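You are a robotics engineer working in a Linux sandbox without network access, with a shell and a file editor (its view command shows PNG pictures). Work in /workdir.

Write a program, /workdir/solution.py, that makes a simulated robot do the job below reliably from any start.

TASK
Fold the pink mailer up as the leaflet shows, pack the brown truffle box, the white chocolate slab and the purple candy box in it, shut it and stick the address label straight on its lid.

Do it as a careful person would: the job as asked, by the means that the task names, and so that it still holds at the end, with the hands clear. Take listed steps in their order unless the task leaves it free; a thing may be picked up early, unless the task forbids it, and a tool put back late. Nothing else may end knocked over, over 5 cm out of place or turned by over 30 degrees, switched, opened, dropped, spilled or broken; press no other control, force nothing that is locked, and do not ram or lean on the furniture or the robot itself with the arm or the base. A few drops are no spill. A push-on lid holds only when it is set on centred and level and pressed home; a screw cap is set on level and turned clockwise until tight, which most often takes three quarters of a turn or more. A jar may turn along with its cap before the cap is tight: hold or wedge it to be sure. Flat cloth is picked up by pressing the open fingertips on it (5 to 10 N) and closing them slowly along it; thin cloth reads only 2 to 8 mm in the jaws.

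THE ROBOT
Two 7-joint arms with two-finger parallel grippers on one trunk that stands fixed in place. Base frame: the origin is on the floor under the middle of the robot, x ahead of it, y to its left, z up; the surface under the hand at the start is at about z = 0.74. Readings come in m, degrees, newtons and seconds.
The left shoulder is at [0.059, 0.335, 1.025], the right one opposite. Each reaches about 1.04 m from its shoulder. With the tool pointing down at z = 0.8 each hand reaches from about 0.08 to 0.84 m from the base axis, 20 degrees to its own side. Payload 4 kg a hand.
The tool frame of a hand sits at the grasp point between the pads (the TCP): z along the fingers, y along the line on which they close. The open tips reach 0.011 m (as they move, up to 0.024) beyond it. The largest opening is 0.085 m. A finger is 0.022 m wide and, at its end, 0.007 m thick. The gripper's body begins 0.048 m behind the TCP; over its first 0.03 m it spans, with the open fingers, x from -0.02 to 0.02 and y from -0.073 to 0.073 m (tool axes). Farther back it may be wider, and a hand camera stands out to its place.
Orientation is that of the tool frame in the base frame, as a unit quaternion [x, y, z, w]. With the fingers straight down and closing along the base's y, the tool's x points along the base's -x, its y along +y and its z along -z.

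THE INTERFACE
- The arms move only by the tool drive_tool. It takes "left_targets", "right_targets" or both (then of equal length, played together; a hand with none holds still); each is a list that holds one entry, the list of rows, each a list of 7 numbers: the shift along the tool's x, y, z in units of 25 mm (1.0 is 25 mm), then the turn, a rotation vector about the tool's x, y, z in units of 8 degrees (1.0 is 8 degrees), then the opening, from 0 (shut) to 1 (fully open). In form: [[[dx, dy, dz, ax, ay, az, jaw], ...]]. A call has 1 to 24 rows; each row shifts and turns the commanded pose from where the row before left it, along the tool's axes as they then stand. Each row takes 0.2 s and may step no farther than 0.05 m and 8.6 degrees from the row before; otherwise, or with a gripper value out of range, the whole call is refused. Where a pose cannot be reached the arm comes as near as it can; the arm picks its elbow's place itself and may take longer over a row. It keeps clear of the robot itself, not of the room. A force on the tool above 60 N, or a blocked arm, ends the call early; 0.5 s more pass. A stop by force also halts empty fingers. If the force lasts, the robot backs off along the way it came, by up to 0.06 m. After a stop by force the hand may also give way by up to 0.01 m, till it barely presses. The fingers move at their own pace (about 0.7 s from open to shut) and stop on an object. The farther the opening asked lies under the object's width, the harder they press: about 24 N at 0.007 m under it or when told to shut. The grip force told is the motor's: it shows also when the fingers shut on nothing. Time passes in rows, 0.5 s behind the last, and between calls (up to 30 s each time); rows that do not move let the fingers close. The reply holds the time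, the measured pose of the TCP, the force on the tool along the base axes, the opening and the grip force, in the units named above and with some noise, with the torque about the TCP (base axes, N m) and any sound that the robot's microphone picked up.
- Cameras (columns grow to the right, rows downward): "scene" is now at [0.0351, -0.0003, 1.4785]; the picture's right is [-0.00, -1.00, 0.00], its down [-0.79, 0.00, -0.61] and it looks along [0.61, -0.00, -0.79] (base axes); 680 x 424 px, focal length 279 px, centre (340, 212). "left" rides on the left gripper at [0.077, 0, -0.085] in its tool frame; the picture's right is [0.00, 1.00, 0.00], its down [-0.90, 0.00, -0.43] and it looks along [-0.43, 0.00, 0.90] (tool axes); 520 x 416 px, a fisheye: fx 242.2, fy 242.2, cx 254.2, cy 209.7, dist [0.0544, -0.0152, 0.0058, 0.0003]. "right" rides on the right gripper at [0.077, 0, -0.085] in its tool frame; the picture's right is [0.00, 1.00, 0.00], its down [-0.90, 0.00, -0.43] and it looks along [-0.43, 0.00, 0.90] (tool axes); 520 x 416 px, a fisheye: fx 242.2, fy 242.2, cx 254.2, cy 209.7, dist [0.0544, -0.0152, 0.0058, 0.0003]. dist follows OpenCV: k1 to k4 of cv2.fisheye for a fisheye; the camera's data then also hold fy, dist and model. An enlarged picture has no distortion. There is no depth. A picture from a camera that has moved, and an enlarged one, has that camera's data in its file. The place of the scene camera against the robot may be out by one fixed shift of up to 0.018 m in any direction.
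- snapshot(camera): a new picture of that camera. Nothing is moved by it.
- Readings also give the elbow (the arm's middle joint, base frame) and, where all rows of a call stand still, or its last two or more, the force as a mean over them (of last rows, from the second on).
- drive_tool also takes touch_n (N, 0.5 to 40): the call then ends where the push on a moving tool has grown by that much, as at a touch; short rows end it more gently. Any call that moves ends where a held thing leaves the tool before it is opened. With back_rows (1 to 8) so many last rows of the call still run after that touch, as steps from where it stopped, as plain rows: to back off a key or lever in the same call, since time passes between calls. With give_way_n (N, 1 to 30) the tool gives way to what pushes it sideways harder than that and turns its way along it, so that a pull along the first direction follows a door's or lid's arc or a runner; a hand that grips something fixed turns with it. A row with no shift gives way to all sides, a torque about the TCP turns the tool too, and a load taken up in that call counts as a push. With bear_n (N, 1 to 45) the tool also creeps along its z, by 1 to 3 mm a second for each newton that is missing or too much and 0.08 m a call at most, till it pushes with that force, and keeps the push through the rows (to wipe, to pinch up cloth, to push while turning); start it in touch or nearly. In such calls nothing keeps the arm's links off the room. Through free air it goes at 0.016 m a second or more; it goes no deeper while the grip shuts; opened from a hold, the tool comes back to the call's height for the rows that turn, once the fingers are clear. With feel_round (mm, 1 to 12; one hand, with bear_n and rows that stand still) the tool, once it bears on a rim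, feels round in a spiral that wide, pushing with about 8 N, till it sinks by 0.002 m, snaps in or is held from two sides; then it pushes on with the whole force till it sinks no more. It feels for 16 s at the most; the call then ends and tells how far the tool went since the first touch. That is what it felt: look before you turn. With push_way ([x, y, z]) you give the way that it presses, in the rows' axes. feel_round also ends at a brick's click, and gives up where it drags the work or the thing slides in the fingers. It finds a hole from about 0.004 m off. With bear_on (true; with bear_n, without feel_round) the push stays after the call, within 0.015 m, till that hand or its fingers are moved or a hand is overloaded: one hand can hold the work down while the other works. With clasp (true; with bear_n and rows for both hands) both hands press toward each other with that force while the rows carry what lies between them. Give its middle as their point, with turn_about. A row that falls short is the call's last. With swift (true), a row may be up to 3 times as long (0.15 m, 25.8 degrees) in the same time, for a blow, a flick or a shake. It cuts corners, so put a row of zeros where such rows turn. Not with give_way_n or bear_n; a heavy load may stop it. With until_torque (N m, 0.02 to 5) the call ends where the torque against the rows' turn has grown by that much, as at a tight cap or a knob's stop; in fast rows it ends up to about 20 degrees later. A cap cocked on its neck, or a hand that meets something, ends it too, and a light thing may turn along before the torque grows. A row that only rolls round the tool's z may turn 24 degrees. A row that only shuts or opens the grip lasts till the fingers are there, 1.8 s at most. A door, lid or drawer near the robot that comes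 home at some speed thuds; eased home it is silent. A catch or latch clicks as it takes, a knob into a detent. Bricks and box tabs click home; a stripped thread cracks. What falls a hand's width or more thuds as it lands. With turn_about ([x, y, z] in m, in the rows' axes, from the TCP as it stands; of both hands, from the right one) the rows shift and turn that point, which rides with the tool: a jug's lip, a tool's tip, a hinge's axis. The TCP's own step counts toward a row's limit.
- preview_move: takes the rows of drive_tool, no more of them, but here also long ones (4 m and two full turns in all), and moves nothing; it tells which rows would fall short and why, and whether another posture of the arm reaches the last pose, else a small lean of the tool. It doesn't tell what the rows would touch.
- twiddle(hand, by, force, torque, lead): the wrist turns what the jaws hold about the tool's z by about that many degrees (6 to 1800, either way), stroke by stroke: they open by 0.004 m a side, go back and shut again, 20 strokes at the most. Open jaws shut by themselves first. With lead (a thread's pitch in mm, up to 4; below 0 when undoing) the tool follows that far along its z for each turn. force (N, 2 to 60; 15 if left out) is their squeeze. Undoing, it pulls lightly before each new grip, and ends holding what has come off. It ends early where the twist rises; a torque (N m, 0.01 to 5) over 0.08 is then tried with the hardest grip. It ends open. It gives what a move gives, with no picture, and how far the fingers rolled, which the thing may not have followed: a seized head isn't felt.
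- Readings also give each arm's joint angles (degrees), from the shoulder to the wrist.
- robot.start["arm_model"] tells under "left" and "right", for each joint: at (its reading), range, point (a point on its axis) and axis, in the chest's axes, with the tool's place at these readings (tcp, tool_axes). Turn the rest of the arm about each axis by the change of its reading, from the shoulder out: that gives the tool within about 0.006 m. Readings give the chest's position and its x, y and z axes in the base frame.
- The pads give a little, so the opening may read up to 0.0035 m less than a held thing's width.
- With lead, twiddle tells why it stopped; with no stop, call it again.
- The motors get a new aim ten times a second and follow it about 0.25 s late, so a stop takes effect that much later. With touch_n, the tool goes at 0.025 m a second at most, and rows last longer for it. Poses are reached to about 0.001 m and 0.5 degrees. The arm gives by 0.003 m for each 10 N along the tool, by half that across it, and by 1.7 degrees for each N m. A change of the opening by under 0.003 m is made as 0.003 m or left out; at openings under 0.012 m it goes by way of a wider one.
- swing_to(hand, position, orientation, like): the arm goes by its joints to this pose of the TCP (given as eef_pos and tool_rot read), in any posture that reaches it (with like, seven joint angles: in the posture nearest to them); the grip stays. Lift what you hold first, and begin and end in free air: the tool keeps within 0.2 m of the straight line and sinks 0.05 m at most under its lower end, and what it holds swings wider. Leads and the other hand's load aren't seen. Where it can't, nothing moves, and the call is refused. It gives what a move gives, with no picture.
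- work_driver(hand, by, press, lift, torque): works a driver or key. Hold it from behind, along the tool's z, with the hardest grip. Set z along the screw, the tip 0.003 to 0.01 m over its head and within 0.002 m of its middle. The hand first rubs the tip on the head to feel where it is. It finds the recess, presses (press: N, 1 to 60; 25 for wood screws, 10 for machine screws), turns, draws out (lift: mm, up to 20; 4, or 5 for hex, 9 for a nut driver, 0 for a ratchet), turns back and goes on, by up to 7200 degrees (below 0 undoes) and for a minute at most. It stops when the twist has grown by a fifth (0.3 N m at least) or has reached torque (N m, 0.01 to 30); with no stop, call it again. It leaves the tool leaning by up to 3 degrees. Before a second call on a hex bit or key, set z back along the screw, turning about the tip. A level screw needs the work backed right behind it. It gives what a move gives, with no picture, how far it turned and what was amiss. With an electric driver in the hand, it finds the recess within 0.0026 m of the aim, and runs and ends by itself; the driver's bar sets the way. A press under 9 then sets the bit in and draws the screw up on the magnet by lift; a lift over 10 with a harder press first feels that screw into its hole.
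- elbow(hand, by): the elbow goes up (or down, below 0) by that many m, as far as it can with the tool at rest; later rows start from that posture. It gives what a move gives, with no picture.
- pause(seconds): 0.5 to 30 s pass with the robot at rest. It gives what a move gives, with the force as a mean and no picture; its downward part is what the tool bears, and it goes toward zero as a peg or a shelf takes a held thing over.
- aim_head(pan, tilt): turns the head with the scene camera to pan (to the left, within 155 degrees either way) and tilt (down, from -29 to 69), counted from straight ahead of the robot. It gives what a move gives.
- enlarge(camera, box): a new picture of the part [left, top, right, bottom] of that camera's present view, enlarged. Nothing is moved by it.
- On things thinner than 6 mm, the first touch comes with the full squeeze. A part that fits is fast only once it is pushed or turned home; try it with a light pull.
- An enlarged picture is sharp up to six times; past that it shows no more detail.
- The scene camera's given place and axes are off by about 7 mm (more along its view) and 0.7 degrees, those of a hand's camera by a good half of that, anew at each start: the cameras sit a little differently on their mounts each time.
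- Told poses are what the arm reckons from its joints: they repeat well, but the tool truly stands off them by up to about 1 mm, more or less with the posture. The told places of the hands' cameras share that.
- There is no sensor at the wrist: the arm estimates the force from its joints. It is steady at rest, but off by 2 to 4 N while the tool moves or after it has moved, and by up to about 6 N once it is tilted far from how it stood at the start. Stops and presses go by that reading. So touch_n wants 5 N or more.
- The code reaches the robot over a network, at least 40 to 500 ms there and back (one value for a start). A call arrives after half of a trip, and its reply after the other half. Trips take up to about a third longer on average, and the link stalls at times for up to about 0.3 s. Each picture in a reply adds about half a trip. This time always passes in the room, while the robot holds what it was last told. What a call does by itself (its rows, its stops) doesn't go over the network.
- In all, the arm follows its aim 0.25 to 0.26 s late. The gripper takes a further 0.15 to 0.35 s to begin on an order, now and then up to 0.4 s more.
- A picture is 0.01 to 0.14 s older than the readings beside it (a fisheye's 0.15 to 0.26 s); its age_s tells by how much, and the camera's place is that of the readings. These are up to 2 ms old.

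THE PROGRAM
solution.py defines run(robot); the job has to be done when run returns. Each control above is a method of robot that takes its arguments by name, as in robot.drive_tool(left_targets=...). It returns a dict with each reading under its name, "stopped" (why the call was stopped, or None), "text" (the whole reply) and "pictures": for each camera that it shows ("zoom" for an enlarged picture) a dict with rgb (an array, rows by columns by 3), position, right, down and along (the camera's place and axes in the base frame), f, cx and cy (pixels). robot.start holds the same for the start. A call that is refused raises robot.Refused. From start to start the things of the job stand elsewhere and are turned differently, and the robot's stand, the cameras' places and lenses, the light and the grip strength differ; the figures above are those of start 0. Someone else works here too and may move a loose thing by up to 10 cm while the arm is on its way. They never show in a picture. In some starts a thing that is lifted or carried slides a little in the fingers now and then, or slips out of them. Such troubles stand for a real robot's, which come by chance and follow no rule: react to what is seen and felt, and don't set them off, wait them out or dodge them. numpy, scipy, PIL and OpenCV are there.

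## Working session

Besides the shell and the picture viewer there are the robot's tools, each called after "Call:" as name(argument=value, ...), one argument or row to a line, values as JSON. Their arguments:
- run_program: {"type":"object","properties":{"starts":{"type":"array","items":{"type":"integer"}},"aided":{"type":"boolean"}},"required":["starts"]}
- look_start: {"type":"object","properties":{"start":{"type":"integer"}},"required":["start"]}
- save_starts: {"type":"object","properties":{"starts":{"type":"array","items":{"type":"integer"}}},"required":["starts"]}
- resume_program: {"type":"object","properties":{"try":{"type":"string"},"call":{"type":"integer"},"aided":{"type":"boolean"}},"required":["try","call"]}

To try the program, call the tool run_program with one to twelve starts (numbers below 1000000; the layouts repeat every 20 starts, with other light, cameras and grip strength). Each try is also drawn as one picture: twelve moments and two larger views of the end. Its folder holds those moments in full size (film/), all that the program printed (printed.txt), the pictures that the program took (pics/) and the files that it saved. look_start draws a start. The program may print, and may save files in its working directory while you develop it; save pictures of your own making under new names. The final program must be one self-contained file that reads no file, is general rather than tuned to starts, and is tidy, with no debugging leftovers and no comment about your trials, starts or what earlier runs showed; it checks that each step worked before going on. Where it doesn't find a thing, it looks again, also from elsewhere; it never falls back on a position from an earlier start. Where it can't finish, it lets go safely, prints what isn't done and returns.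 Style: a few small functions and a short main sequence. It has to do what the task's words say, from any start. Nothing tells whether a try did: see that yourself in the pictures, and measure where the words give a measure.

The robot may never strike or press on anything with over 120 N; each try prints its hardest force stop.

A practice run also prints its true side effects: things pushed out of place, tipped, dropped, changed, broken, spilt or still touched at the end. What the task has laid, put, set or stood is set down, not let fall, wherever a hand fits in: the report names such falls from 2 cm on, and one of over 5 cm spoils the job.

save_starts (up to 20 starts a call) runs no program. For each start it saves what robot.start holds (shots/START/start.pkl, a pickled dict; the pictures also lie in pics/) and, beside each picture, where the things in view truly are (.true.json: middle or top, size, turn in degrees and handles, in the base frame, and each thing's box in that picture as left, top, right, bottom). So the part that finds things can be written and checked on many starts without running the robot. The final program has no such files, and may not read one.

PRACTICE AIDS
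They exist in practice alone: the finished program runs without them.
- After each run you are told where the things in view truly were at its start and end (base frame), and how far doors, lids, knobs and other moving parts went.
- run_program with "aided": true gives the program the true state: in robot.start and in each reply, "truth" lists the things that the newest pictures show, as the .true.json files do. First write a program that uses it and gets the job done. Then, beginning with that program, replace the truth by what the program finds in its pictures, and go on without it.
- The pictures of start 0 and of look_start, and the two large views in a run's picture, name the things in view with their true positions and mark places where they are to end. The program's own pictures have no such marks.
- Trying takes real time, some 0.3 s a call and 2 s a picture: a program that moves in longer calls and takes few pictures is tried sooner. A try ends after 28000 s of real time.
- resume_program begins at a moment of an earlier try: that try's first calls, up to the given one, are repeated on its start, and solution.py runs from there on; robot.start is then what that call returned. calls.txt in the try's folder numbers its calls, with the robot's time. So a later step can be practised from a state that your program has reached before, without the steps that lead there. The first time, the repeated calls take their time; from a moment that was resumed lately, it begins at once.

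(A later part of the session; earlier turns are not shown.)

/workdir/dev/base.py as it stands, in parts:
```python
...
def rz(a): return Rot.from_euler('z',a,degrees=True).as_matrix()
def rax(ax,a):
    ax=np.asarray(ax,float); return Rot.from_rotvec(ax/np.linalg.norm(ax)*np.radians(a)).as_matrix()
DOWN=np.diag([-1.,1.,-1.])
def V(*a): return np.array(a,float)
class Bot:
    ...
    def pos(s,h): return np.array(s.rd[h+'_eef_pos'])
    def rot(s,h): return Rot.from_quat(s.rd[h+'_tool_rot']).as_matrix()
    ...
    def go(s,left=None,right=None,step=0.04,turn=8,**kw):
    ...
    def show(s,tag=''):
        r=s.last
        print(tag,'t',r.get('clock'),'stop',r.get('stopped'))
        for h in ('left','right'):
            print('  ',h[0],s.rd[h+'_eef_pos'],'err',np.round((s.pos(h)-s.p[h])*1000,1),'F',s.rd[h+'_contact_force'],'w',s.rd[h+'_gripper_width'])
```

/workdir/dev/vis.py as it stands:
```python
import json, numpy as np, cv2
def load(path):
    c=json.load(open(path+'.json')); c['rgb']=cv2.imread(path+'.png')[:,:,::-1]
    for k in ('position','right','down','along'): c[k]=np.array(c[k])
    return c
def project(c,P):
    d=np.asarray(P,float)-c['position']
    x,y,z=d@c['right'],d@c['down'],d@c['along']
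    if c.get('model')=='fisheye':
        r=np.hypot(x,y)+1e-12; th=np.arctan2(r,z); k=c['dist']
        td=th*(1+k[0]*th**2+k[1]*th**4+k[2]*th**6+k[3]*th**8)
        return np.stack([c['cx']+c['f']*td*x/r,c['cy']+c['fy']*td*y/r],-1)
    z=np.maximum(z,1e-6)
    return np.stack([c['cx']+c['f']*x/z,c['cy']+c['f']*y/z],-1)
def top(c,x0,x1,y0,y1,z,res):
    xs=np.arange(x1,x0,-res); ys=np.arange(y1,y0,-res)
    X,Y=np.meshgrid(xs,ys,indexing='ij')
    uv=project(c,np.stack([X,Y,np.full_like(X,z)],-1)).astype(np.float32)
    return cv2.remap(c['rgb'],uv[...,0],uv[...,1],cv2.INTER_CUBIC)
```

Call:
run_program(
  starts=[4],
)

```text
start 4: the program ran to its end; ended at 14 s after 9 calls; force stops 0; side effects: none; picture: runs/004_start4/film.png
truly, at the start (base frame, m): pink mailer middle [0.465, -0.02, 0.749], turned -90.0 degrees; brown truffle box middle [0.53, 0.318, 0.757], turned -133.0 degrees; pink mailer inside top [0.469, -0.02, 0.751], turned -90.0 degrees; white chocolate slab middle [0.688, 0.226, 0.756], turned 98.0 degrees; purple candy box middle [0.64, 0.358, 0.757], turned 137.0 degrees; address label middle [0.513, -0.34, 0.824], turned -90.0 degrees; pink mailer right back ear middle [0.552, -0.135, 0.749], turned to 0.0 degrees (shut 90.0, open 0.0); pink mailer right outer wall middle [0.465, -0.145, 0.749], turned to 0.0 degrees (shut 90.0, open 0.0); pink mailer right wall top middle [0.465, -0.18, 0.749], turned to -0.0 degrees (shut 90.0, open 0.0); pink mailer right inner wall middle [0.465, -0.214, 0.749], turned to -0.0 degrees (shut 90.0, open 0.0); pink mailer right lid wing middle [0.64, -0.125, 0.749], turned to 0.0 degrees (shut 90.0, open 0.0); pink mailer back wall middle [0.553, -0.02, 0.749], turned to -0.0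 degrees (shut 90.0, open 0.0); label feeder middle [0.571, -0.34, 0.785], turned -90.0 degrees; pink mailer right front ear middle [0.378, -0.135, 0.749], turned to -0.0 degrees (shut 90.0, open 0.0); parcel board middle [0.56, -0.02, 0.744], turned -90.0 degrees; pink mailer lid middle [0.639, -0.02, 0.749], turned to 0.0 degrees (shut 90.0, open 0.0)
truly, at the end (base frame, m): pink mailer middle [0.465, -0.02, 0.749], turned -90.0 degrees; brown truffle box middle [0.53, 0.318, 0.757], turned -133.0 degrees; pink mailer inside top [0.469, -0.02, 0.751], turned -90.0 degrees; white chocolate slab middle [0.688, 0.226, 0.756], turned 98.0 degrees; address label middle [0.513, -0.34, 0.824], turned -90.0 degrees; pink mailer right outer wall middle [0.465, -0.145, 0.749], turned to 0.0 degrees (shut 90.0, open 0.0); pink mailer right wall top middle [0.465, -0.18, 0.749], turned to -0.0 degrees (shut 90.0, open 0.0); pink mailer right inner wall middle [0.465, -0.214, 0.749], turned to -0.0 degrees (shut 90.0, open 0.0); pink mailer right front ear middle [0.378, -0.135, 0.749], turned to -0.0 degrees (shut 90.0, open 0.0); pink mailer right back ear middle [0.552, -0.135, 0.749], turned to 0.0 degrees (shut 90.0, open 0.0); pink mailer front wall middle [0.377, -0.02, 0.749], turned to 0.0 degrees (shut 90.0, open 0.0); pink mailer left back ear middle [0.552, 0.095, 0.749], turned to 0.0 degrees (shut 90.0, open 0.0); pink mailer back wall middle [0.553, -0.02, 0.749], turned to -0.0 degrees (shut 90.0, open 0.0); pink mailer left wall top middle [0.465, 0.14, 0.749], turned to -0.0 degrees (shut 90.0, open 0.0); pink mailer left inner wall middle [0.465, 0.174, 0.749], turned to -0.0 degrees (shut 90.0, open 0.0); pink mailer left outer wall middle [0.465, 0.105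, 0.749], turned to 0.0 degrees (shut 90.0, open 0.0)
truly, parts that move: pink mailer right back ear turns from 90 (shut) to 0 (open) degrees: 0 at the start, 0 to 0 on the way, 0 at the end; pink mailer right outer wall turns from 90 (shut) to 0 (open) degrees: 0 at the start, 0 to 0 on the way, 0 at the end; pink mailer right wall top turns from 90 (shut) to 0 (open) degrees: -0 at the start, -0 to -0 on the way, -0 at the end; pink mailer right inner wall turns from 90 (shut) to 0 (open) degrees: -0 at the start, -0 to -0 on the way, -0 at the end; pink mailer right lid wing turns from 90 (shut) to 0 (open) degrees: 0 at the start, 0 to 0 on the way, 0 at the end; pink mailer back wall turns from 90 (shut) to 0 (open) degrees: -0 at the start, -0 to -0 on the way, -0 at the end; pink mailer right front ear turns from 90 (shut) to 0 (open) degrees: -0 at the start, -0 to -0 on the way, -0 at the end; pink mailer lid turns from 90 (shut) to 0 (open) degrees: 0 at the start, 0 to 0 on the way, 0 at the end
 t 1.5 stop None
   l [0.4495, 0.2499, 1.0001] err [-0.5 -0.1  0.1] F [1.0, -1.1, 1.8] w 0.0853
   r [0.4489, -0.1505, 0.9197] err [-1.1 -0.5 -0.3] F [-1.8, -1.8, 1.3] w 0.0
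every row is in reach
 t 5.3 stop None
   l [0.5269, 0.1504, 0.9804] err [-0.1  0.4  0.4] F [-5.1, -2.6, 3.9] w 0.0853
   r [0.4495, -0.1506, 0.9201] err [-0.5 -0.6  0.1] F [-2.0, -1.4, 0.7] w 0.0
 t 10.1 stop None
   l [0.5271, 0.1506, 0.9804] err [0.1 0.6 0.4] F [-3.7, -3.2, 4.5] w 0.0853
   r [0.4483, -0.1499, 0.9195] err [-1.7  0.1 -0.5] F [0.7, -0.2, -0.2] w 0.0
 t 13.6 stop None
   l [0.5271, 0.1505, 0.9804] err [0.1 0.5 0.4] F [-3.8, -3.1, 4.7] w 0.0853
   r [0.4481, -0.1497, 0.9197] err [-1.9  0.3 -0.3] F [0.7, -0.2, 0.0] w 0.0853
```

```bash
cd /workdir; ls runs/004_start4/pics/*.png; python3 - <<'E'
import cv2,glob,numpy as np
f=sorted(glob.glob('runs/004_start4/pics/*.png'))[3:]
ims=[cv2.resize(cv2.imread(x),(520,416)) for x in f]
cv2.imwrite('pics/g.png',np.vstack([np.hstack(ims[:2]),np.hstack(ims[2:4])]))
E
```

```text
runs/004_start4/pics/000_left.png
runs/004_start4/pics/000_right.png
runs/004_start4/pics/000_scene.png
runs/004_start4/pics/005_left.png
runs/004_start4/pics/006_zoom.png
runs/004_start4/pics/008_zoom.png
runs/004_start4/pics/011_zoom.png
```

View /workdir/pics/g.png

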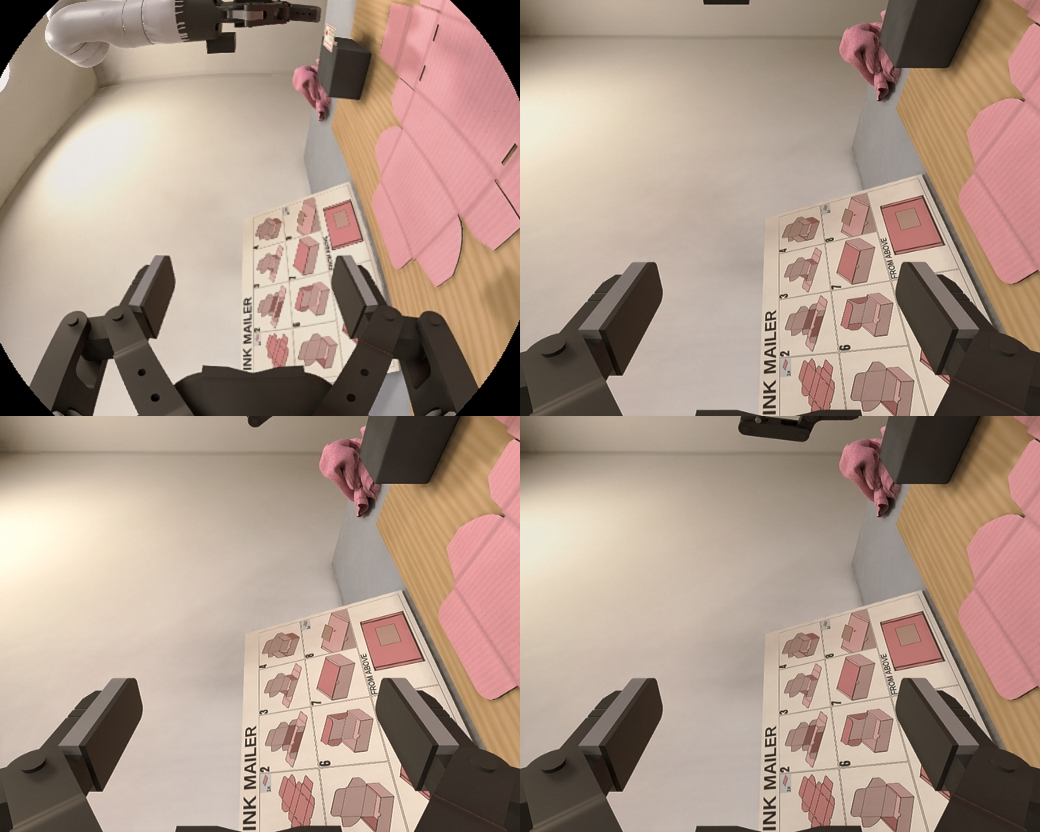

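```bash
cd /workdir; cat >> dev/base.py <<'E'
def frame(z,x):
    z=np.array(z,float); z/=np.linalg.norm(z); x=np.array(x,float); x-=z*(x@z); x/=np.linalg.norm(x)
    return np.column_stack([x,np.cross(z,x),z])
E
cat > dev/e.py <<'E'
def run(robot):
    b=Bot(robot)
    RL=frame([0,-1,0],[-1,0,0])
    b.go(left=[(V(0.45,0.25,1.0),DOWN)],right=[(V(0.45,-0.15,0.92),DOWN,0)])
    r=b.go(left=[(V(0.527,0.15,0.98),rax([0,0,1],-10)@RL)]); b.show()
    box=[114,50,394,274]
    robot.enlarge(camera='left',box=box)
    r=b.go(right=[(None,rz(90)@DOWN,0)]); b.show()
    robot.enlarge(camera='left',box=box)
    r=b.go(right=[(None,None,1)]*6); b.show()
    robot.enlarge(camera='left',box=box)
    r=b.go(right=[(None,None,0.4)]*6); b.show()
    robot.enlarge(camera='left',box=box)
E
cat dev/base.py dev/e.py > solution.py
```

```text
(no output)
```

Call:
run_program(
  starts=[4],
  aided=true,
)

```text
start 4: the program ran to its end; ended at 17 s after 9 calls; force stops 0; side effects: none; picture: runs/005_start4/film.png
truly, at the start (base frame, m): pink mailer middle [0.465, -0.02, 0.749], turned -90.0 degrees; brown truffle box middle [0.53, 0.318, 0.757], turned -133.0 degrees; pink mailer inside top [0.469, -0.02, 0.751], turned -90.0 degrees; white chocolate slab middle [0.688, 0.226, 0.756], turned 98.0 degrees; purple candy box middle [0.64, 0.358, 0.757], turned 137.0 degrees; address label middle [0.513, -0.34, 0.824], turned -90.0 degrees; pink mailer right back ear middle [0.552, -0.135, 0.749], turned to 0.0 degrees (shut 90.0, open 0.0); pink mailer right outer wall middle [0.465, -0.145, 0.749], turned to 0.0 degrees (shut 90.0, open 0.0); pink mailer right wall top middle [0.465, -0.18, 0.749], turned to -0.0 degrees (shut 90.0, open 0.0); pink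 mailer right inner wall middle [0.465, -0.214, 0.749], turned to -0.0 degrees (shut 90.0, open 0.0); pink mailer right lid wing middle [0.64, -0.125, 0.749], turned to 0.0 degrees (shut 90.0, open 0.0); pink mailer back wall middle [0.553, -0.02, 0.749], turned to -0.0 degrees (shut 90.0, open 0.0); label feeder middle [0.571, -0.34, 0.785], turned -90.0 degrees; pink mailer right front ear middle [0.378, -0.135, 0.749], turned to -0.0 degrees (shut 90.0, open 0.0); parcel board middle [0.56, -0.02, 0.744], turned -90.0 degrees; pink mailer lid middle [0.639, -0.02, 0.749], turned to 0.0 degrees (shut 90.0, open 0.0)
truly, at the end (base frame, m): pink mailer middle [0.465, -0.02, 0.749], turned -90.0 degrees; brown truffle box middle [0.53, 0.318, 0.757], turned -133.0 degrees; pink mailer inside top [0.469, -0.02, 0.751], turned -90.0 degrees; white chocolate slab middle [0.688, 0.226, 0.756], turned 98.0 degrees; purple candy box middle [0.64, 0.358, 0.757], turned 137.0 degrees; address label middle [0.513, -0.34, 0.824], turned -90.0 degrees; pink mailer right outer wall middle [0.465, -0.145, 0.749], turned to 0.0 degrees (shut 90.0, open 0.0); pink mailer right wall top middle [0.465, -0.18, 0.749], turned to -0.0 degrees (shut 90.0, open 0.0); pink mailer right inner wall middle [0.465, -0.214, 0.749], turned to -0.0 degrees (shut 90.0, open 0.0); pink mailer right front ear middle [0.378, -0.135, 0.749], turned to -0.0 degrees (shut 90.0, open 0.0); pink mailer right back ear middle [0.552, -0.135, 0.749], turned to 0.0 degrees (shut 90.0, open 0.0); pink mailer front wall middle [0.377, -0.02, 0.749], turned to 0.0 degrees (shut 90.0, open 0.0); pink mailer left back ear middle [0.552, 0.095, 0.749], turned to 0.0 degrees (shut 90.0, open 0.0); pink mailer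 left wall top middle [0.465, 0.14, 0.749], turned to -0.0 degrees (shut 90.0, open 0.0); pink mailer back wall middle [0.553, -0.02, 0.749], turned to -0.0 degrees (shut 90.0, open 0.0); pink mailer left inner wall middle [0.465, 0.174, 0.749], turned to -0.0 degrees (shut 90.0, open 0.0)
truly, parts that move: pink mailer right back ear turns from 90 (shut) to 0 (open) degrees: 0 at the start, 0 to 0 on the way, 0 at the end; pink mailer right outer wall turns from 90 (shut) to 0 (open) degrees: 0 at the start, 0 to 0 on the way, 0 at the end; pink mailer right wall top turns from 90 (shut) to 0 (open) degrees: -0 at the start, -0 to -0 on the way, -0 at the end; pink mailer right inner wall turns from 90 (shut) to 0 (open) degrees: -0 at the start, -0 to -0 on the way, -0 at the end; pink mailer right lid wing turns from 90 (shut) to 0 (open) degrees: 0 at the start, 0 to 0 on the way, 0 at the end; pink mailer back wall turns from 90 (shut) to 0 (open) degrees: -0 at the start, -0 to -0 on the way, -0 at the end; pink mailer right front ear turns from 90 (shut) to 0 (open) degrees: -0 at the start, -0 to -0 on the way, -0 at the end; pink mailer lid turns from 90 (shut) to 0 (open) degrees: 0 at the start, 0 to 0 on the way, 0 at the end
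 t 4.8 stop None
   l [0.5271, 0.15, 0.9806] err [0.1 0.  0.6] F [-2.3, -4.1, 4.0] w 0.0853
   r [0.4494, -0.1503, 0.9198] err [-0.6 -0.3 -0.2] F [-0.9, -2.8, 0.9] w 0.0
 t 8.9 stop None
   l [0.5269, 0.1502, 0.9794] err [-0.1  0.2 -0.6] F [-2.8, -3.2, 5.1] w 0.0853
   r [0.4485, -0.1504, 0.9201] err [-1.5 -0.4  0.1] F [1.3, 1.5, -1.6] w 0.0
 t 12.4 stop None
   l [0.5269, 0.1501, 0.9794] err [-0.1  0.1 -0.6] F [-2.5, -3.0, 5.1] w 0.0853
   r [0.4482, -0.15, 0.9198] err [-1.8  0.  -0.2] F [1.0, 1.9, -1.6] w 0.0853
 t 16.1 stop None
   l [0.5269, 0.1501, 0.9793] err [-0.1  0.1 -0.7] F [-2.7, -3.1, 5.1] w 0.0853
   r [0.4482, -0.15, 0.9198] err [-1.8  0.  -0.2] F [0.9, 1.9, -1.6] w 0.0339
```

```bash
cd /workdir; python3 - <<'E'
import sys,glob; sys.path.insert(0,'dev')
from vis import *
out=[]
for f in sorted(glob.glob('runs/005_start4/pics/*zoom.png')):
    c=load(f[:-4]); res=0.0004
    X,Z=np.meshgrid(np.arange(0.56,0.34,-res),np.arange(1.13,0.88,-res))
    uv=project(c,np.stack([X,np.full_like(X,-0.15),Z],-1)).astype(np.float32)
    im=cv2.remap(c['rgb'],uv[...,0],uv[...,1],cv2.INTER_CUBIC)[:,:,::-1].copy()
    im=(255*(im/255.)**0.55).astype(np.uint8)
    for i in range(0,im.shape[0],25): cv2.line(im,(0,i),(im.shape[1],i),(0,160,0) if i!=525 else (0,0,255),1) if i%50==25 else None
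    for i in range(25,im.shape[1],50): cv2.line(im,(i,0),(i,im.shape[0]),(0,160,0) if i!=275 else (0,0,255),1)
    out.append(im)
cv2.imwrite('pics/g.png',np.vstack([np.hstack(out[:2]),np.hstack(out[2:4])]))
E
```

```text
(no output)
```

View /workdir/pics/g.png

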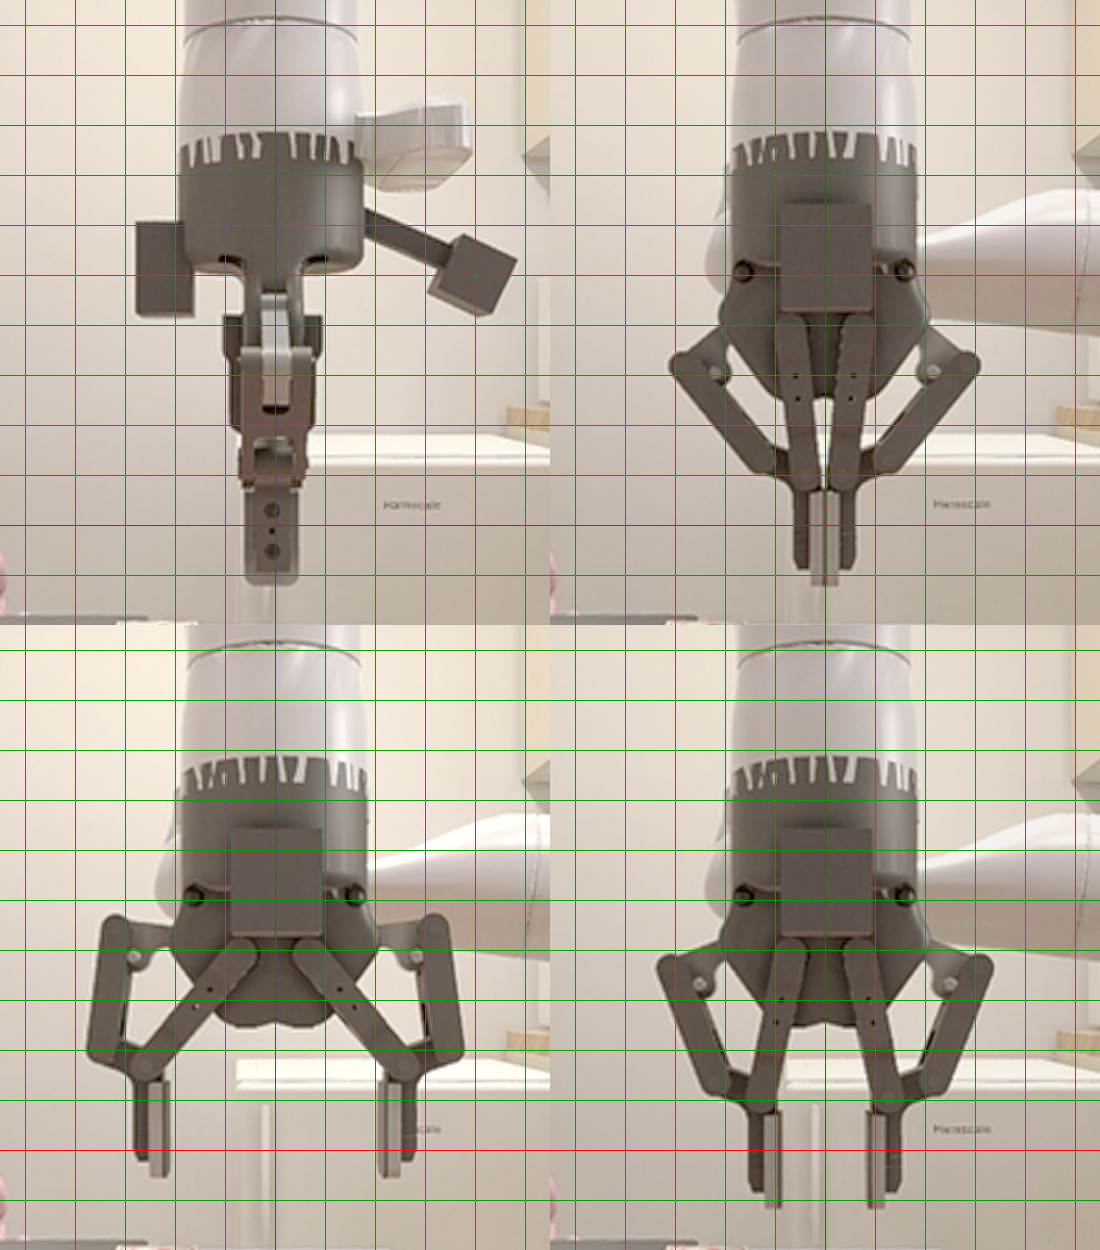

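```bash
cd /workdir; cat >> dev/base.py <<'E'
ZB=0.748; ZF=0.751; TIP=0.024
def proj(c,P):
    d=np.asarray(P,float)-c['position']; z=d@c['along']
    return np.stack([c['cx']+c['f']*(d@c['right'])/z,c['cy']+c['f']*(d@c['down'])/z],-1)
class X(Bot):
    def __init__(s,robot):
        super().__init__(robot); s.T={}
        s.cam=robot.snapshot(camera='scene'); s.tr(s.cam); s.cam=s.cam['pictures']['scene']; s.setM()
    def tr(s,r):
        s.now={t['name']:t for t in r.get('truth',[])}; s.T.update(s.now)
    def setM(s):
        m=s.T['pink mailer']; s.c=V(*m['centre'][:2],ZB); s.yaw=m['yaw']+90; s.M=rz(s.yaw)
    def W(s,x,y,z): return s.c+s.M@V(x,y,z)
    def tip(s,x,y,z,R=DOWN,j=None,off=(0,0,TIP)):
        R=s.M@R; return (s.W(x,y,z)-R@V(*off),R,j)
    def see(s,tag='',at=(0.03,0,0.04),r=0.24,only=None):
        u=proj(s.cam,s.W(*at)); k=r*s.cam['f']/((s.W(*at)-s.cam['position'])@s.cam['along'])
        s.tr(s.r.enlarge(camera='scene',box=[int(u[0]-k),int(u[1]-k*.62),int(u[0]+k),int(u[1]+k*.62)])); s.rep(tag,only)
    def snap(s,cam,tag='',only=None):
        s.tr(s.r.snapshot(camera=cam)); s.rep(tag,only)
    def rep(s,tag,only=None):
        m=s.now.get('pink mailer',{})
        print(tag,m.get('centre'),m.get('yaw'),m.get('tilt'),' '.join(''.join(w[0] for w in n.split()[2:]).upper()+'=%g'%t['now'] for n,t in sorted(s.now.items()) if 'now' in t))
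    def f(s,tag=''):
        o=[tag,'t%.0f'%s.rd['clock']]
        for h in ('left','right'):
            t=s.M.T@(s.pos(h)+s.rot(h)@V(0,0,TIP)-s.c)
            o+=[h[0],np.round(t*1000,1).tolist(),'F',s.rd[h+'_contact_force'],'w',round(s.rd[h+'_gripper_width']*1000,1)]
        if s.last.get('stopped'): o.append(s.last['stopped'][:150])
        print(*o)
E
cat > dev/e.py <<'E'
def run(robot):
    b=X(robot)
    RL=rax([1,0,0],-30)@DOWN
    b.go(left=[b.tip(0.03,0.06,0.1,RL,0)],right=[b.tip(-0.136,-0.045,0.1,DOWN,0)]); b.f('above')
    b.go(left=[b.tip(0.03,0.06,0.015,RL,0)],right=[b.tip(-0.136,-0.045,0.008,DOWN,0)]); b.f('near')
    r=b.go(left=[b.tip(0.03,0.06,0.0,RL,0)],touch_n=8,step=0.002); b.f('hold'); print(r['text'][:300])
    b.go(right=[b.tip(-0.136,-0.045,-0.005,DOWN,0)],touch_n=5,step=0.002); b.f('board')
    b.go(right=[b.tip(-0.136,-0.045,0.0007,DOWN,0)]); b.f('up')
    for x in (-0.131,-0.130,-0.129,-0.128):
        b.go(right=[b.tip(x,-0.045,0.0007,DOWN,0)]); b.f('push')
    L=0.128-0.011-0.0565
    def arc(a): a=np.radians(a); return b.tip(-0.0565-L*np.cos(a)-0.011,-0.045,0.0007+L*np.sin(a))
    b.go(right=[arc(a) for a in (3,6,9,12,15,20)]); b.f('20'); b.see('20')
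    b.go(right=[arc(a) for a in (25,30,35,40,45)]); b.f('45'); b.see('45')
    b.go(right=[b.tip(-0.0565-0.0125,-0.045,0.045)],step=0.01); b.f('90'); b.see('90')
    b.go(right=[b.tip(-0.13,-0.045,0.045)],step=0.01); b.f('off'); b.see('off')
    robot.pause(seconds=10); b.see('later')
    b.go(right=[b.tip(-0.0565-0.0125+0.025,-0.045,0.045)],step=0.01); b.f('120'); b.see('120')
    b.go(right=[b.tip(-0.13,-0.045,0.045)],step=0.01); b.f('off'); b.see('off')
    robot.pause(seconds=10); b.see('later')
E
cat dev/base.py dev/e.py > solution.py
```

```text
(no output)
```

Call:
run_program(
  starts=[4],
  aided=true,
)

```text
start 4: the program ran to its end; ended at 55 s after 26 calls; force stops 0; side effects: gift mailer is still touched; picture: runs/006_start4/film.png
truly, at the start (base frame, m): pink mailer middle [0.465, -0.02, 0.749], turned -90.0 degrees; brown truffle box middle [0.53, 0.318, 0.757], turned -133.0 degrees; pink mailer inside top [0.469, -0.02, 0.751], turned -90.0 degrees; white chocolate slab middle [0.688, 0.226, 0.756], turned 98.0 degrees; purple candy box middle [0.64, 0.358, 0.757], turned 137.0 degrees; address label middle [0.513, -0.34, 0.824], turned -90.0 degrees; pink mailer right back ear middle [0.552, -0.135, 0.749], turned to 0.0 degrees (shut 90.0, open 0.0); pink mailer right outer wall middle [0.465, -0.145, 0.749], turned to 0.0 degrees (shut 90.0, open 0.0); pink mailer right wall top middle [0.465, -0.18, 0.749], turned to -0.0 degrees (shut 90.0, open 0.0); pink mailer right inner wall middle [0.465, -0.214, 0.749], turned to -0.0 degrees (shut 90.0, open 0.0); pink mailer right lid wing middle [0.64, -0.125, 0.749], turned to 0.0 degrees (shut 90.0, open 0.0); pink mailer back wall middle [0.553, -0.02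, 0.749], turned to -0.0 degrees (shut 90.0, open 0.0); label feeder middle [0.571, -0.34, 0.785], turned -90.0 degrees; pink mailer right front ear middle [0.378, -0.135, 0.749], turned to -0.0 degrees (shut 90.0, open 0.0); parcel board middle [0.56, -0.02, 0.744], turned -90.0 degrees; pink mailer lid middle [0.639, -0.02, 0.749], turned to 0.0 degrees (shut 90.0, open 0.0)
truly, at the end (base frame, m): pink mailer middle [0.467, -0.02, 0.749], turned -90.0 degrees; brown truffle box middle [0.53, 0.318, 0.757], turned -133.0 degrees; pink mailer inside top [0.471, -0.02, 0.751], turned -90.0 degrees; white chocolate slab middle [0.688, 0.226, 0.756], turned 98.0 degrees; purple candy box middle [0.64, 0.358, 0.757], turned 137.0 degrees; address label middle [0.513, -0.34, 0.824], turned -90.0 degrees; pink mailer left outer wall middle [0.466, 0.105, 0.749], turned to 0.0 degrees (shut 90.0, open 0.0); pink mailer left back ear middle [0.553, 0.096, 0.749], turned to 0.0 degrees (shut 90.0, open 0.0); pink mailer front wall middle [0.38, -0.021, 0.75], turned to 0.0 degrees (shut 90.0, open 0.0); pink mailer left wall top middle [0.466, 0.14, 0.749], turned to -0.0 degrees (shut 90.0, open 0.0); pink mailer back wall middle [0.555, -0.019, 0.749], turned to 0.0 degrees (shut 90.0, open 0.0); parcel board middle [0.56, -0.02, 0.744], turned -90.0 degrees; pink mailer right front ear middle [0.382, -0.136, 0.75], turned to -0.0 degrees (shut 90.0, open 0.0); pink mailer left front ear middle [0.38, 0.094, 0.75], turned to -0.0 degrees (shut 90.0, open 0.0); pink mailer left inner wall middle [0.466, 0.174, 0.749], turned to 0.0 degrees (shut 90.0, open 0.0); pink mailer left lid wing middle [0.641, 0.087, 0.749], turned to 0.0 degrees (shut 90.0, open 0.0)
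truly, parts that move: pink mailer right back ear turns from 90 (shut) to 0 (open) degrees: 0 at the start, 0 to 0 on the way, 0 at the end; pink mailer right outer wall turns from 90 (shut) to 0 (open) degrees: 0 at the start, 0 to 0 on the way, -0 at the end; pink mailer right wall top turns from 90 (shut) to 0 (open) degrees: -0 at the start, -0 to -0 on the way, -0 at the end; pink mailer right inner wall turns from 90 (shut) to 0 (open) degrees: -0 at the start, -0 to -0 on the way, -0 at the end; pink mailer right lid wing turns from 90 (shut) to 0 (open) degrees: 0 at the start, 0 to 0 on the way, 0 at the end; pink mailer back wall turns from 90 (shut) to 0 (open) degrees: -0 at the start, -0 to -0 on the way, 0 at the end; pink mailer right front ear turns from 90 (shut) to 0 (open) degrees: -0 at the start, -0 to -0 on the way, -0 at the end; pink mailer lid turns from 90 (shut) to 0 (open) degrees: 0 at the start, 0 to 0 on the way, 0 at the end
d by as much as was asked; the commanded pose now lies on the row's line, as far along as th
clock: 7.2
left_eef_pos: [0.4957, 0.0523, 0.7733]
left_tool_rot: [-0.001, 0.966, -0.259, 0.001]
left_contact_force: [-3.2, -3.2, 3.3]
left_moment: [0.49, -0.41, 0.38]
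left_gripper_width: 0.0
left_gripper_force: 26.1
left_joint angles: [-10.6, 55.1, -41.8, 104.5, 11.9, 20.7, 155.0]
left_elbow: [0.395
board t10 l [30.6, 60.4, 4.6] F [-3.2, -3.5, 2.1] w 0.0 r [-136.8, -45.2, -0.1] F [0.0, 1.5, -0.3] w 0.0 stopped in row 7 (right hand): the force on the tool changed by as much as was asked; the commanded pose now lies on the row's line, as far along as t
up t11 l [30.6, 60.3, 4.7] F [-3.5, -3.2, 1.9] w 0.0 r [-135.9, -45.2, 1.0] F [0.2, 0.9, -0.8] w 0.0
push t12 l [30.6, 60.3, 4.7] F [-3.7, -3.1, 2.0] w 0.0 r [-131.1, -45.7, 1.1] F [0.0, 0.2, -0.5] w 0.0
push t13 l [30.6, 60.3, 4.7] F [-3.2, -3.3, 1.9] w 0.0 r [-130.1, -45.7, 1.1] F [0.4, 0.5, -1.3] w 0.0
push t14 l [30.8, 60.4, 4.7] F [-3.4, -3.1, 1.8] w 0.0 r [-129.4, -45.8, 0.9] F [-0.1, -0.3, -1.8] w 0.0
push t15 l [30.6, 60.4, 4.7] F [-3.4, -3.2, 1.9] w 0.0 r [-128.3, -45.5, 1.1] F [0.0, -0.6, -1.7] w 0.0
20 t17 l [30.7, 60.3, 4.7] F [-3.5, -3.2, 1.7] w 0.0 r [-124.5, -45.3, 21.9] F [-0.5, 0.8, -1.5] w 0.0
20 [0.467, -0.02, 0.749] -90.0 0 BW=-0 FW=0 LBE=0 LFE=0 LIW=-0 LLW=0 LOW=0 LWT=-0 RFE=0
45 t20 l [30.6, 60.4, 4.7] F [-3.5, -3.2, 1.7] w 0.0 r [-110.3, -45.3, 43.8] F [-1.2, -1.8, -0.8] w 0.0
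45 [0.467, -0.02, 0.749] -90.0 0 BW=0 FW=0 LBE=0 LFE=0 LIW=-0 LLW=0 LOW=0 LWT=-0 RFE=0
90 t22 l [30.7, 60.3, 4.7] F [-3.6, -3.3, 1.8] w 0.0 r [-69.0, -45.4, 44.7] F [-0.7, 0.8, -0.6] w 0.0
90 [0.467, -0.02, 0.749] -90.0 0 BW=0 FW=0 LBE=0 LFE=0 LIW=-0 LOW=0 LWT=-0 RFE=0 ROW=0
off t25 l [30.6, 60.4, 4.7] F [-3.7, -3.3, 1.8] w 0.0 r [-129.4, -46.1, 45.0] F [-0.7, 0.2, 0.1] w 0.0
off [0.467, -0.02, 0.749] -90.0 0 BW=0 FW=0 LBE=0 LFE=0 LIW=-0 LLW=0 LOW=0 LWT=-0 RFE=-0
later [0.467, -0.02, 0.749] -90.0 0 BW=0 FW=0 LBE=0 LFE=-0 LIW=-0 LLW=0 LOW=0 LWT=-0 RFE=-0
120 t40 l [30.6, 60.3, 4.7] F [-3.5, -3.3, 1.4] w 0.0 r [-43.3, -45.5, 44.4] F [0.1, -0.7, -2.3] w 0.0
120 [0.467, -0.02, 0.749] -90.0 0 BW=0 FW=0 LBE=0 LFE=-0 LIW=-0 LOW=0 LWT=-0 RFE=-0 ROW=-0
off t43 l [30.6, 60.3, 4.7] F [-3.4, -3.4, 1.4] w 0.0 r [-130.0, -45.7, 45.2] F [0.1, -0.9, -0.1] w 0.0
off [0.467, -0.02, 0.749] -90.0 0 BW=0 FW=0 LBE=0 LFE=-0 LIW=-0 LLW=0 LOW=0 LWT=-0 RFE=-0
later [0.467, -0.02, 0.749] -90.0 0 BW=0 FW=0 LBE=0 LFE=-0 LIW=0 LLW=0 LOW=0 LWT=-0 RFE=-0
```

```bash
cd /workdir; cat > dev/sheet.py <<'E'
import sys,glob,cv2,numpy as np
d=sorted(glob.glob('runs/*'))[-1] if len(sys.argv)<2 or sys.argv[1]=='-' else sorted(glob.glob('runs/'+sys.argv[1]+'*'))[-1]
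f=[x for x in sorted(glob.glob(d+'/pics/*.png')) if '/000_' not in x]
sel=sys.argv[2] if len(sys.argv)>2 else '1:'
f=eval('f['+sel+']') if ':' in sel else [f[int(i)] for i in sel.split(',')]
cols=int(sys.argv[3]) if len(sys.argv)>3 else 3
w=int(sys.argv[4]) if len(sys.argv)>4 else 440; h=int(w*0.66)
ims=[]
for x in f:
    im=cv2.imread(x); k=min(w/im.shape[1],h/im.shape[0]); im=cv2.resize(im,None,fx=k,fy=k,interpolation=cv2.INTER_AREA)
    o=np.zeros((h,w,3),np.uint8); o[:im.shape[0],:im.shape[1]]=im[:h,:w]
    cv2.putText(o,x.split('/')[-1][:-4],(3,14),0,0.5,(0,255,255),1); ims.append(o)
while len(ims)%cols: ims.append(np.zeros((h,w,3),np.uint8))
cv2.imwrite('pics/s.png',np.vstack([np.hstack(ims[i:i+cols]) for i in range(0,len(ims),cols)]))
print(d,len(f))
E
python3 dev/sheet.py; cat $(ls -d runs/* | tail -1)/printed.txt
```

```text
runs/006_start4 8
above t3 l [30.4, 59.6, 100.4] F [-2.2, -1.7, 2.1] w 0.0 r [-137.1, -45.5, 99.6] F [-0.1, -1.8, 0.3] w 0.0
near t4 l [29.9, 59.7, 14.6] F [-2.2, -2.0, 1.4] w 0.0 r [-136.6, -45.5, 8.3] F [-1.1, 0.0, 0.0] w 0.0
hold t7 l [30.8, 60.3, 4.5] F [-3.2, -3.2, 3.3] w 0.0 r [-136.8, -45.5, 8.2] F [-1.2, -0.1, -0.2] w 0.0 stopped in row 8 (left hand): the force on the tool changed by as much as was asked; the commanded pose now lies on the row's line, as far along as th
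clock: 7.2
left_eef_pos: [0.4957, 0.0523, 0.7733]
left_tool_rot: [-0.001, 0.966, -0.259, 0.001]
left_contact_force: [-3.2, -3.2, 3.3]
left_moment: [0.49, -0.41, 0.38]
left_gripper_width: 0.0
left_gripper_force: 26.1
left_joint angles: [-10.6, 55.1, -41.8, 104.5, 11.9, 20.7, 155.0]
left_elbow: [0.395
board t10 l [30.6, 60.4, 4.6] F [-3.2, -3.5, 2.1] w 0.0 r [-136.8, -45.2, -0.1] F [0.0, 1.5, -0.3] w 0.0 stopped in row 7 (right hand): the force on the tool changed by as much as was asked; the commanded pose now lies on the row's line, as far along as t
up t11 l [30.6, 60.3, 4.7] F [-3.5, -3.2, 1.9] w 0.0 r [-135.9, -45.2, 1.0] F [0.2, 0.9, -0.8] w 0.0
push t12 l [30.6, 60.3, 4.7] F [-3.7, -3.1, 2.0] w 0.0 r [-131.1, -45.7, 1.1] F [0.0, 0.2, -0.5] w 0.0
push t13 l [30.6, 60.3, 4.7] F [-3.2, -3.3, 1.9] w 0.0 r [-130.1, -45.7, 1.1] F [0.4, 0.5, -1.3] w 0.0
push t14 l [30.8, 60.4, 4.7] F [-3.4, -3.1, 1.8] w 0.0 r [-129.4, -45.8, 0.9] F [-0.1, -0.3, -1.8] w 0.0
push t15 l [30.6, 60.4, 4.7] F [-3.4, -3.2, 1.9] w 0.0 r [-128.3, -45.5, 1.1] F [0.0, -0.6, -1.7] w 0.0
20 t17 l [30.7, 60.3, 4.7] F [-3.5, -3.2, 1.7] w 0.0 r [-124.5, -45.3, 21.9] F [-0.5, 0.8, -1.5] w 0.0
20 [0.467, -0.02, 0.749] -90.0 0 BW=-0 FW=0 LBE=0 LFE=0 LIW=-0 LLW=0 LOW=0 LWT=-0 RFE=0
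45 t20 l [30.6, 60.4, 4.7] F [-3.5, -3.2, 1.7] w 0.0 r [-110.3, -45.3, 43.8] F [-1.2, -1.8, -0.8] w 0.0
45 [0.467, -0.02, 0.749] -90.0 0 BW=0 FW=0 LBE=0 LFE=0 LIW=-0 LLW=0 LOW=0 LWT=-0 RFE=0
90 t22 l [30.7, 60.3, 4.7] F [-3.6, -3.3, 1.8] w 0.0 r [-69.0, -45.4, 44.7] F [-0.7, 0.8, -0.6] w 0.0
90 [0.467, -0.02, 0.749] -90.0 0 BW=0 FW=0 LBE=0 LFE=0 LIW=-0 LOW=0 LWT=-0 RFE=0 ROW=0
off t25 l [30.6, 60.4, 4.7] F [-3.7, -3.3, 1.8] w 0.0 r [-129.4, -46.1, 45.0] F [-0.7, 0.2, 0.1] w 0.0
off [0.467, -0.02, 0.749] -90.0 0 BW=0 FW=0 LBE=0 LFE=0 LIW=-0 LLW=0 LOW=0 LWT=-0 RFE=-0
later [0.467, -0.02, 0.749] -90.0 0 BW=0 FW=0 LBE=0 LFE=-0 LIW=-0 LLW=0 LOW=0 LWT=-0 RFE=-0
120 t40 l [30.6, 60.3, 4.7] F [-3.5, -3.3, 1.4] w 0.0 r [-43.3, -45.5, 44.4] F [0.1, -0.7, -2.3] w 0.0
120 [0.467, -0.02, 0.749] -90.0 0 BW=0 FW=0 LBE=0 LFE=-0 LIW=-0 LOW=0 LWT=-0 RFE=-0 ROW=-0
off t43 l [30.6, 60.3, 4.7] F [-3.4, -3.4, 1.4] w 0.0 r [-130.0, -45.7, 45.2] F [0.1, -0.9, -0.1] w 0.0
off [0.467, -0.02, 0.749] -90.0 0 BW=0 FW=0 LBE=0 LFE=-0 LIW=-0 LLW=0 LOW=0 LWT=-0 RFE=-0
later [0.467, -0.02, 0.749] -90.0 0 BW=0 FW=0 LBE=0 LFE=-0 LIW=0 LLW=0 LOW=0 LWT=-0 RFE=-0
```

View /workdir/pics/s.png

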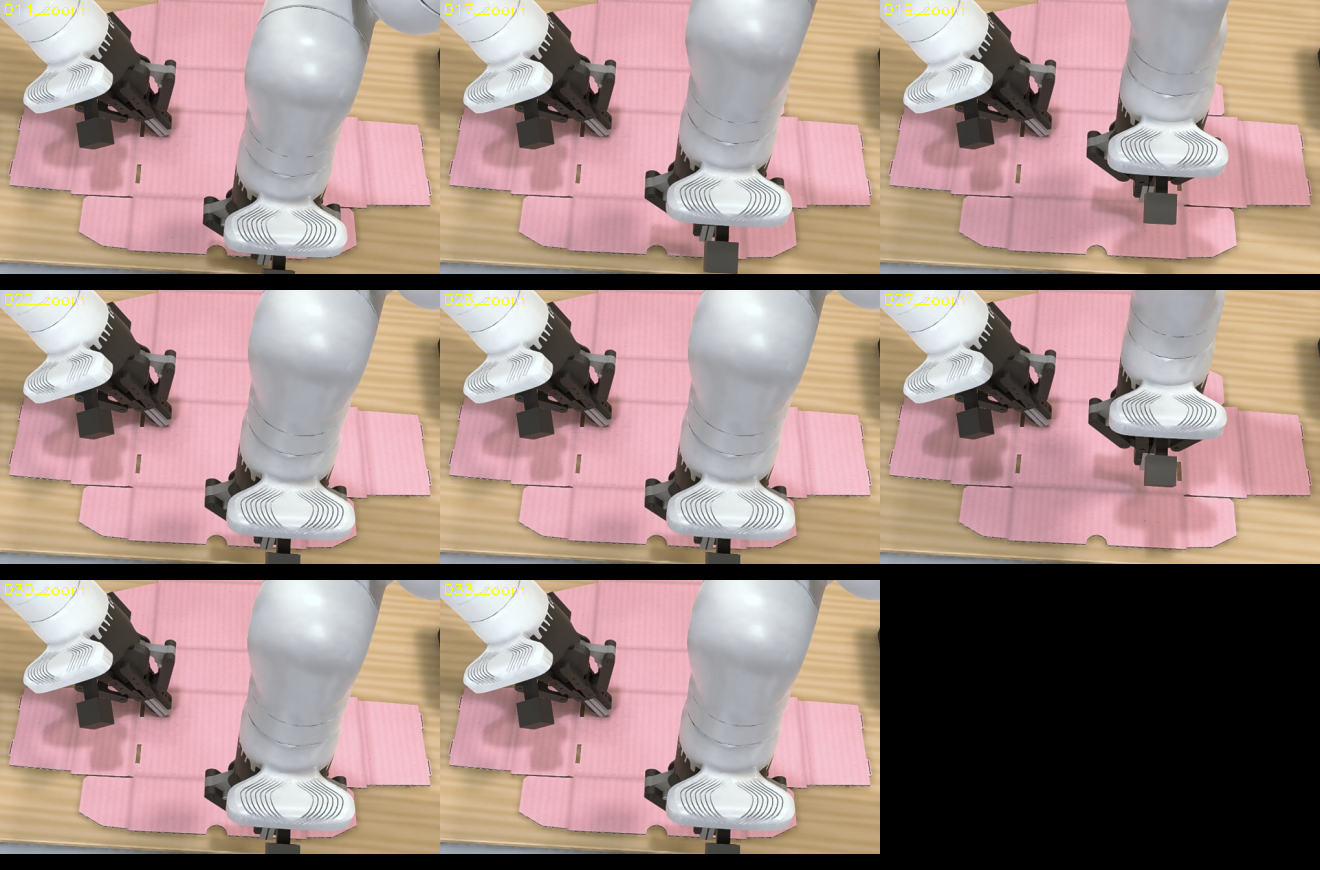

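```bash
cd /workdir; sed -i "s/o.append(s.last\['stopped'\]\[:150\])/o.append('STOP '+s.last['stopped'][11:75])/" dev/base.py; cat > dev/e.py <<'E'
def run(robot):
    b=X(robot)
    RL=rax([1,0,0],-25)@rz(-90)@DOWN
    b.go(left=[b.tip(0.03,0.06,0.1,RL,0)],right=[b.tip(-0.136,-0.045,0.1,DOWN,0)])
    b.go(left=[b.tip(0.03,0.06,0.015,RL,0)],right=[b.tip(-0.136,-0.045,0.008,DOWN,0)]); b.f('near')
    r=b.go(left=[b.tip(0.03,0.06,0.0,RL,0)],touch_n=8,step=0.002); b.f('hold')
    b.go(left=[(b.p['left']-V(0,0,0.003),)]); b.f('press')
    b.go(right=[b.tip(-0.136,-0.045,0.0003,DOWN,0)]); b.f('up')
    for x in (-0.131,-0.130,-0.129,-0.128):
        b.go(right=[b.tip(x,-0.045,0.0003,DOWN,0)]); b.f('push')
    L=0.128-0.011-0.0565
    def arc(a): a=np.radians(a); return b.tip(-0.0565-L*np.cos(a)-0.011,-0.045,0.0003+L*np.sin(a))
    b.go(right=[arc(a) for a in (3,6,9,12,15,20)]); b.f('20'); b.see('20')
    b.go(right=[arc(a) for a in (25,30,35,40,45)]); b.f('45'); b.see('45')
    b.go(right=[b.tip(-0.0565-0.0125,-0.045,0.045)],step=0.01); b.f('90'); b.see('90')
    b.go(right=[b.tip(-0.13,-0.045,0.045)],step=0.01); b.f('off'); b.see('off')
    robot.pause(seconds=10); b.see('later')
    b.go(right=[b.tip(-0.0565-0.0125+0.025,-0.045,0.045)],step=0.01); b.f('120'); b.see('120')
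    b.go(right=[b.tip(-0.13,-0.045,0.045)],step=0.01); b.f('off'); b.see('off')
    robot.pause(seconds=10); b.see('later')
E
cat dev/base.py dev/e.py > solution.py
```

```text
(no output)
```

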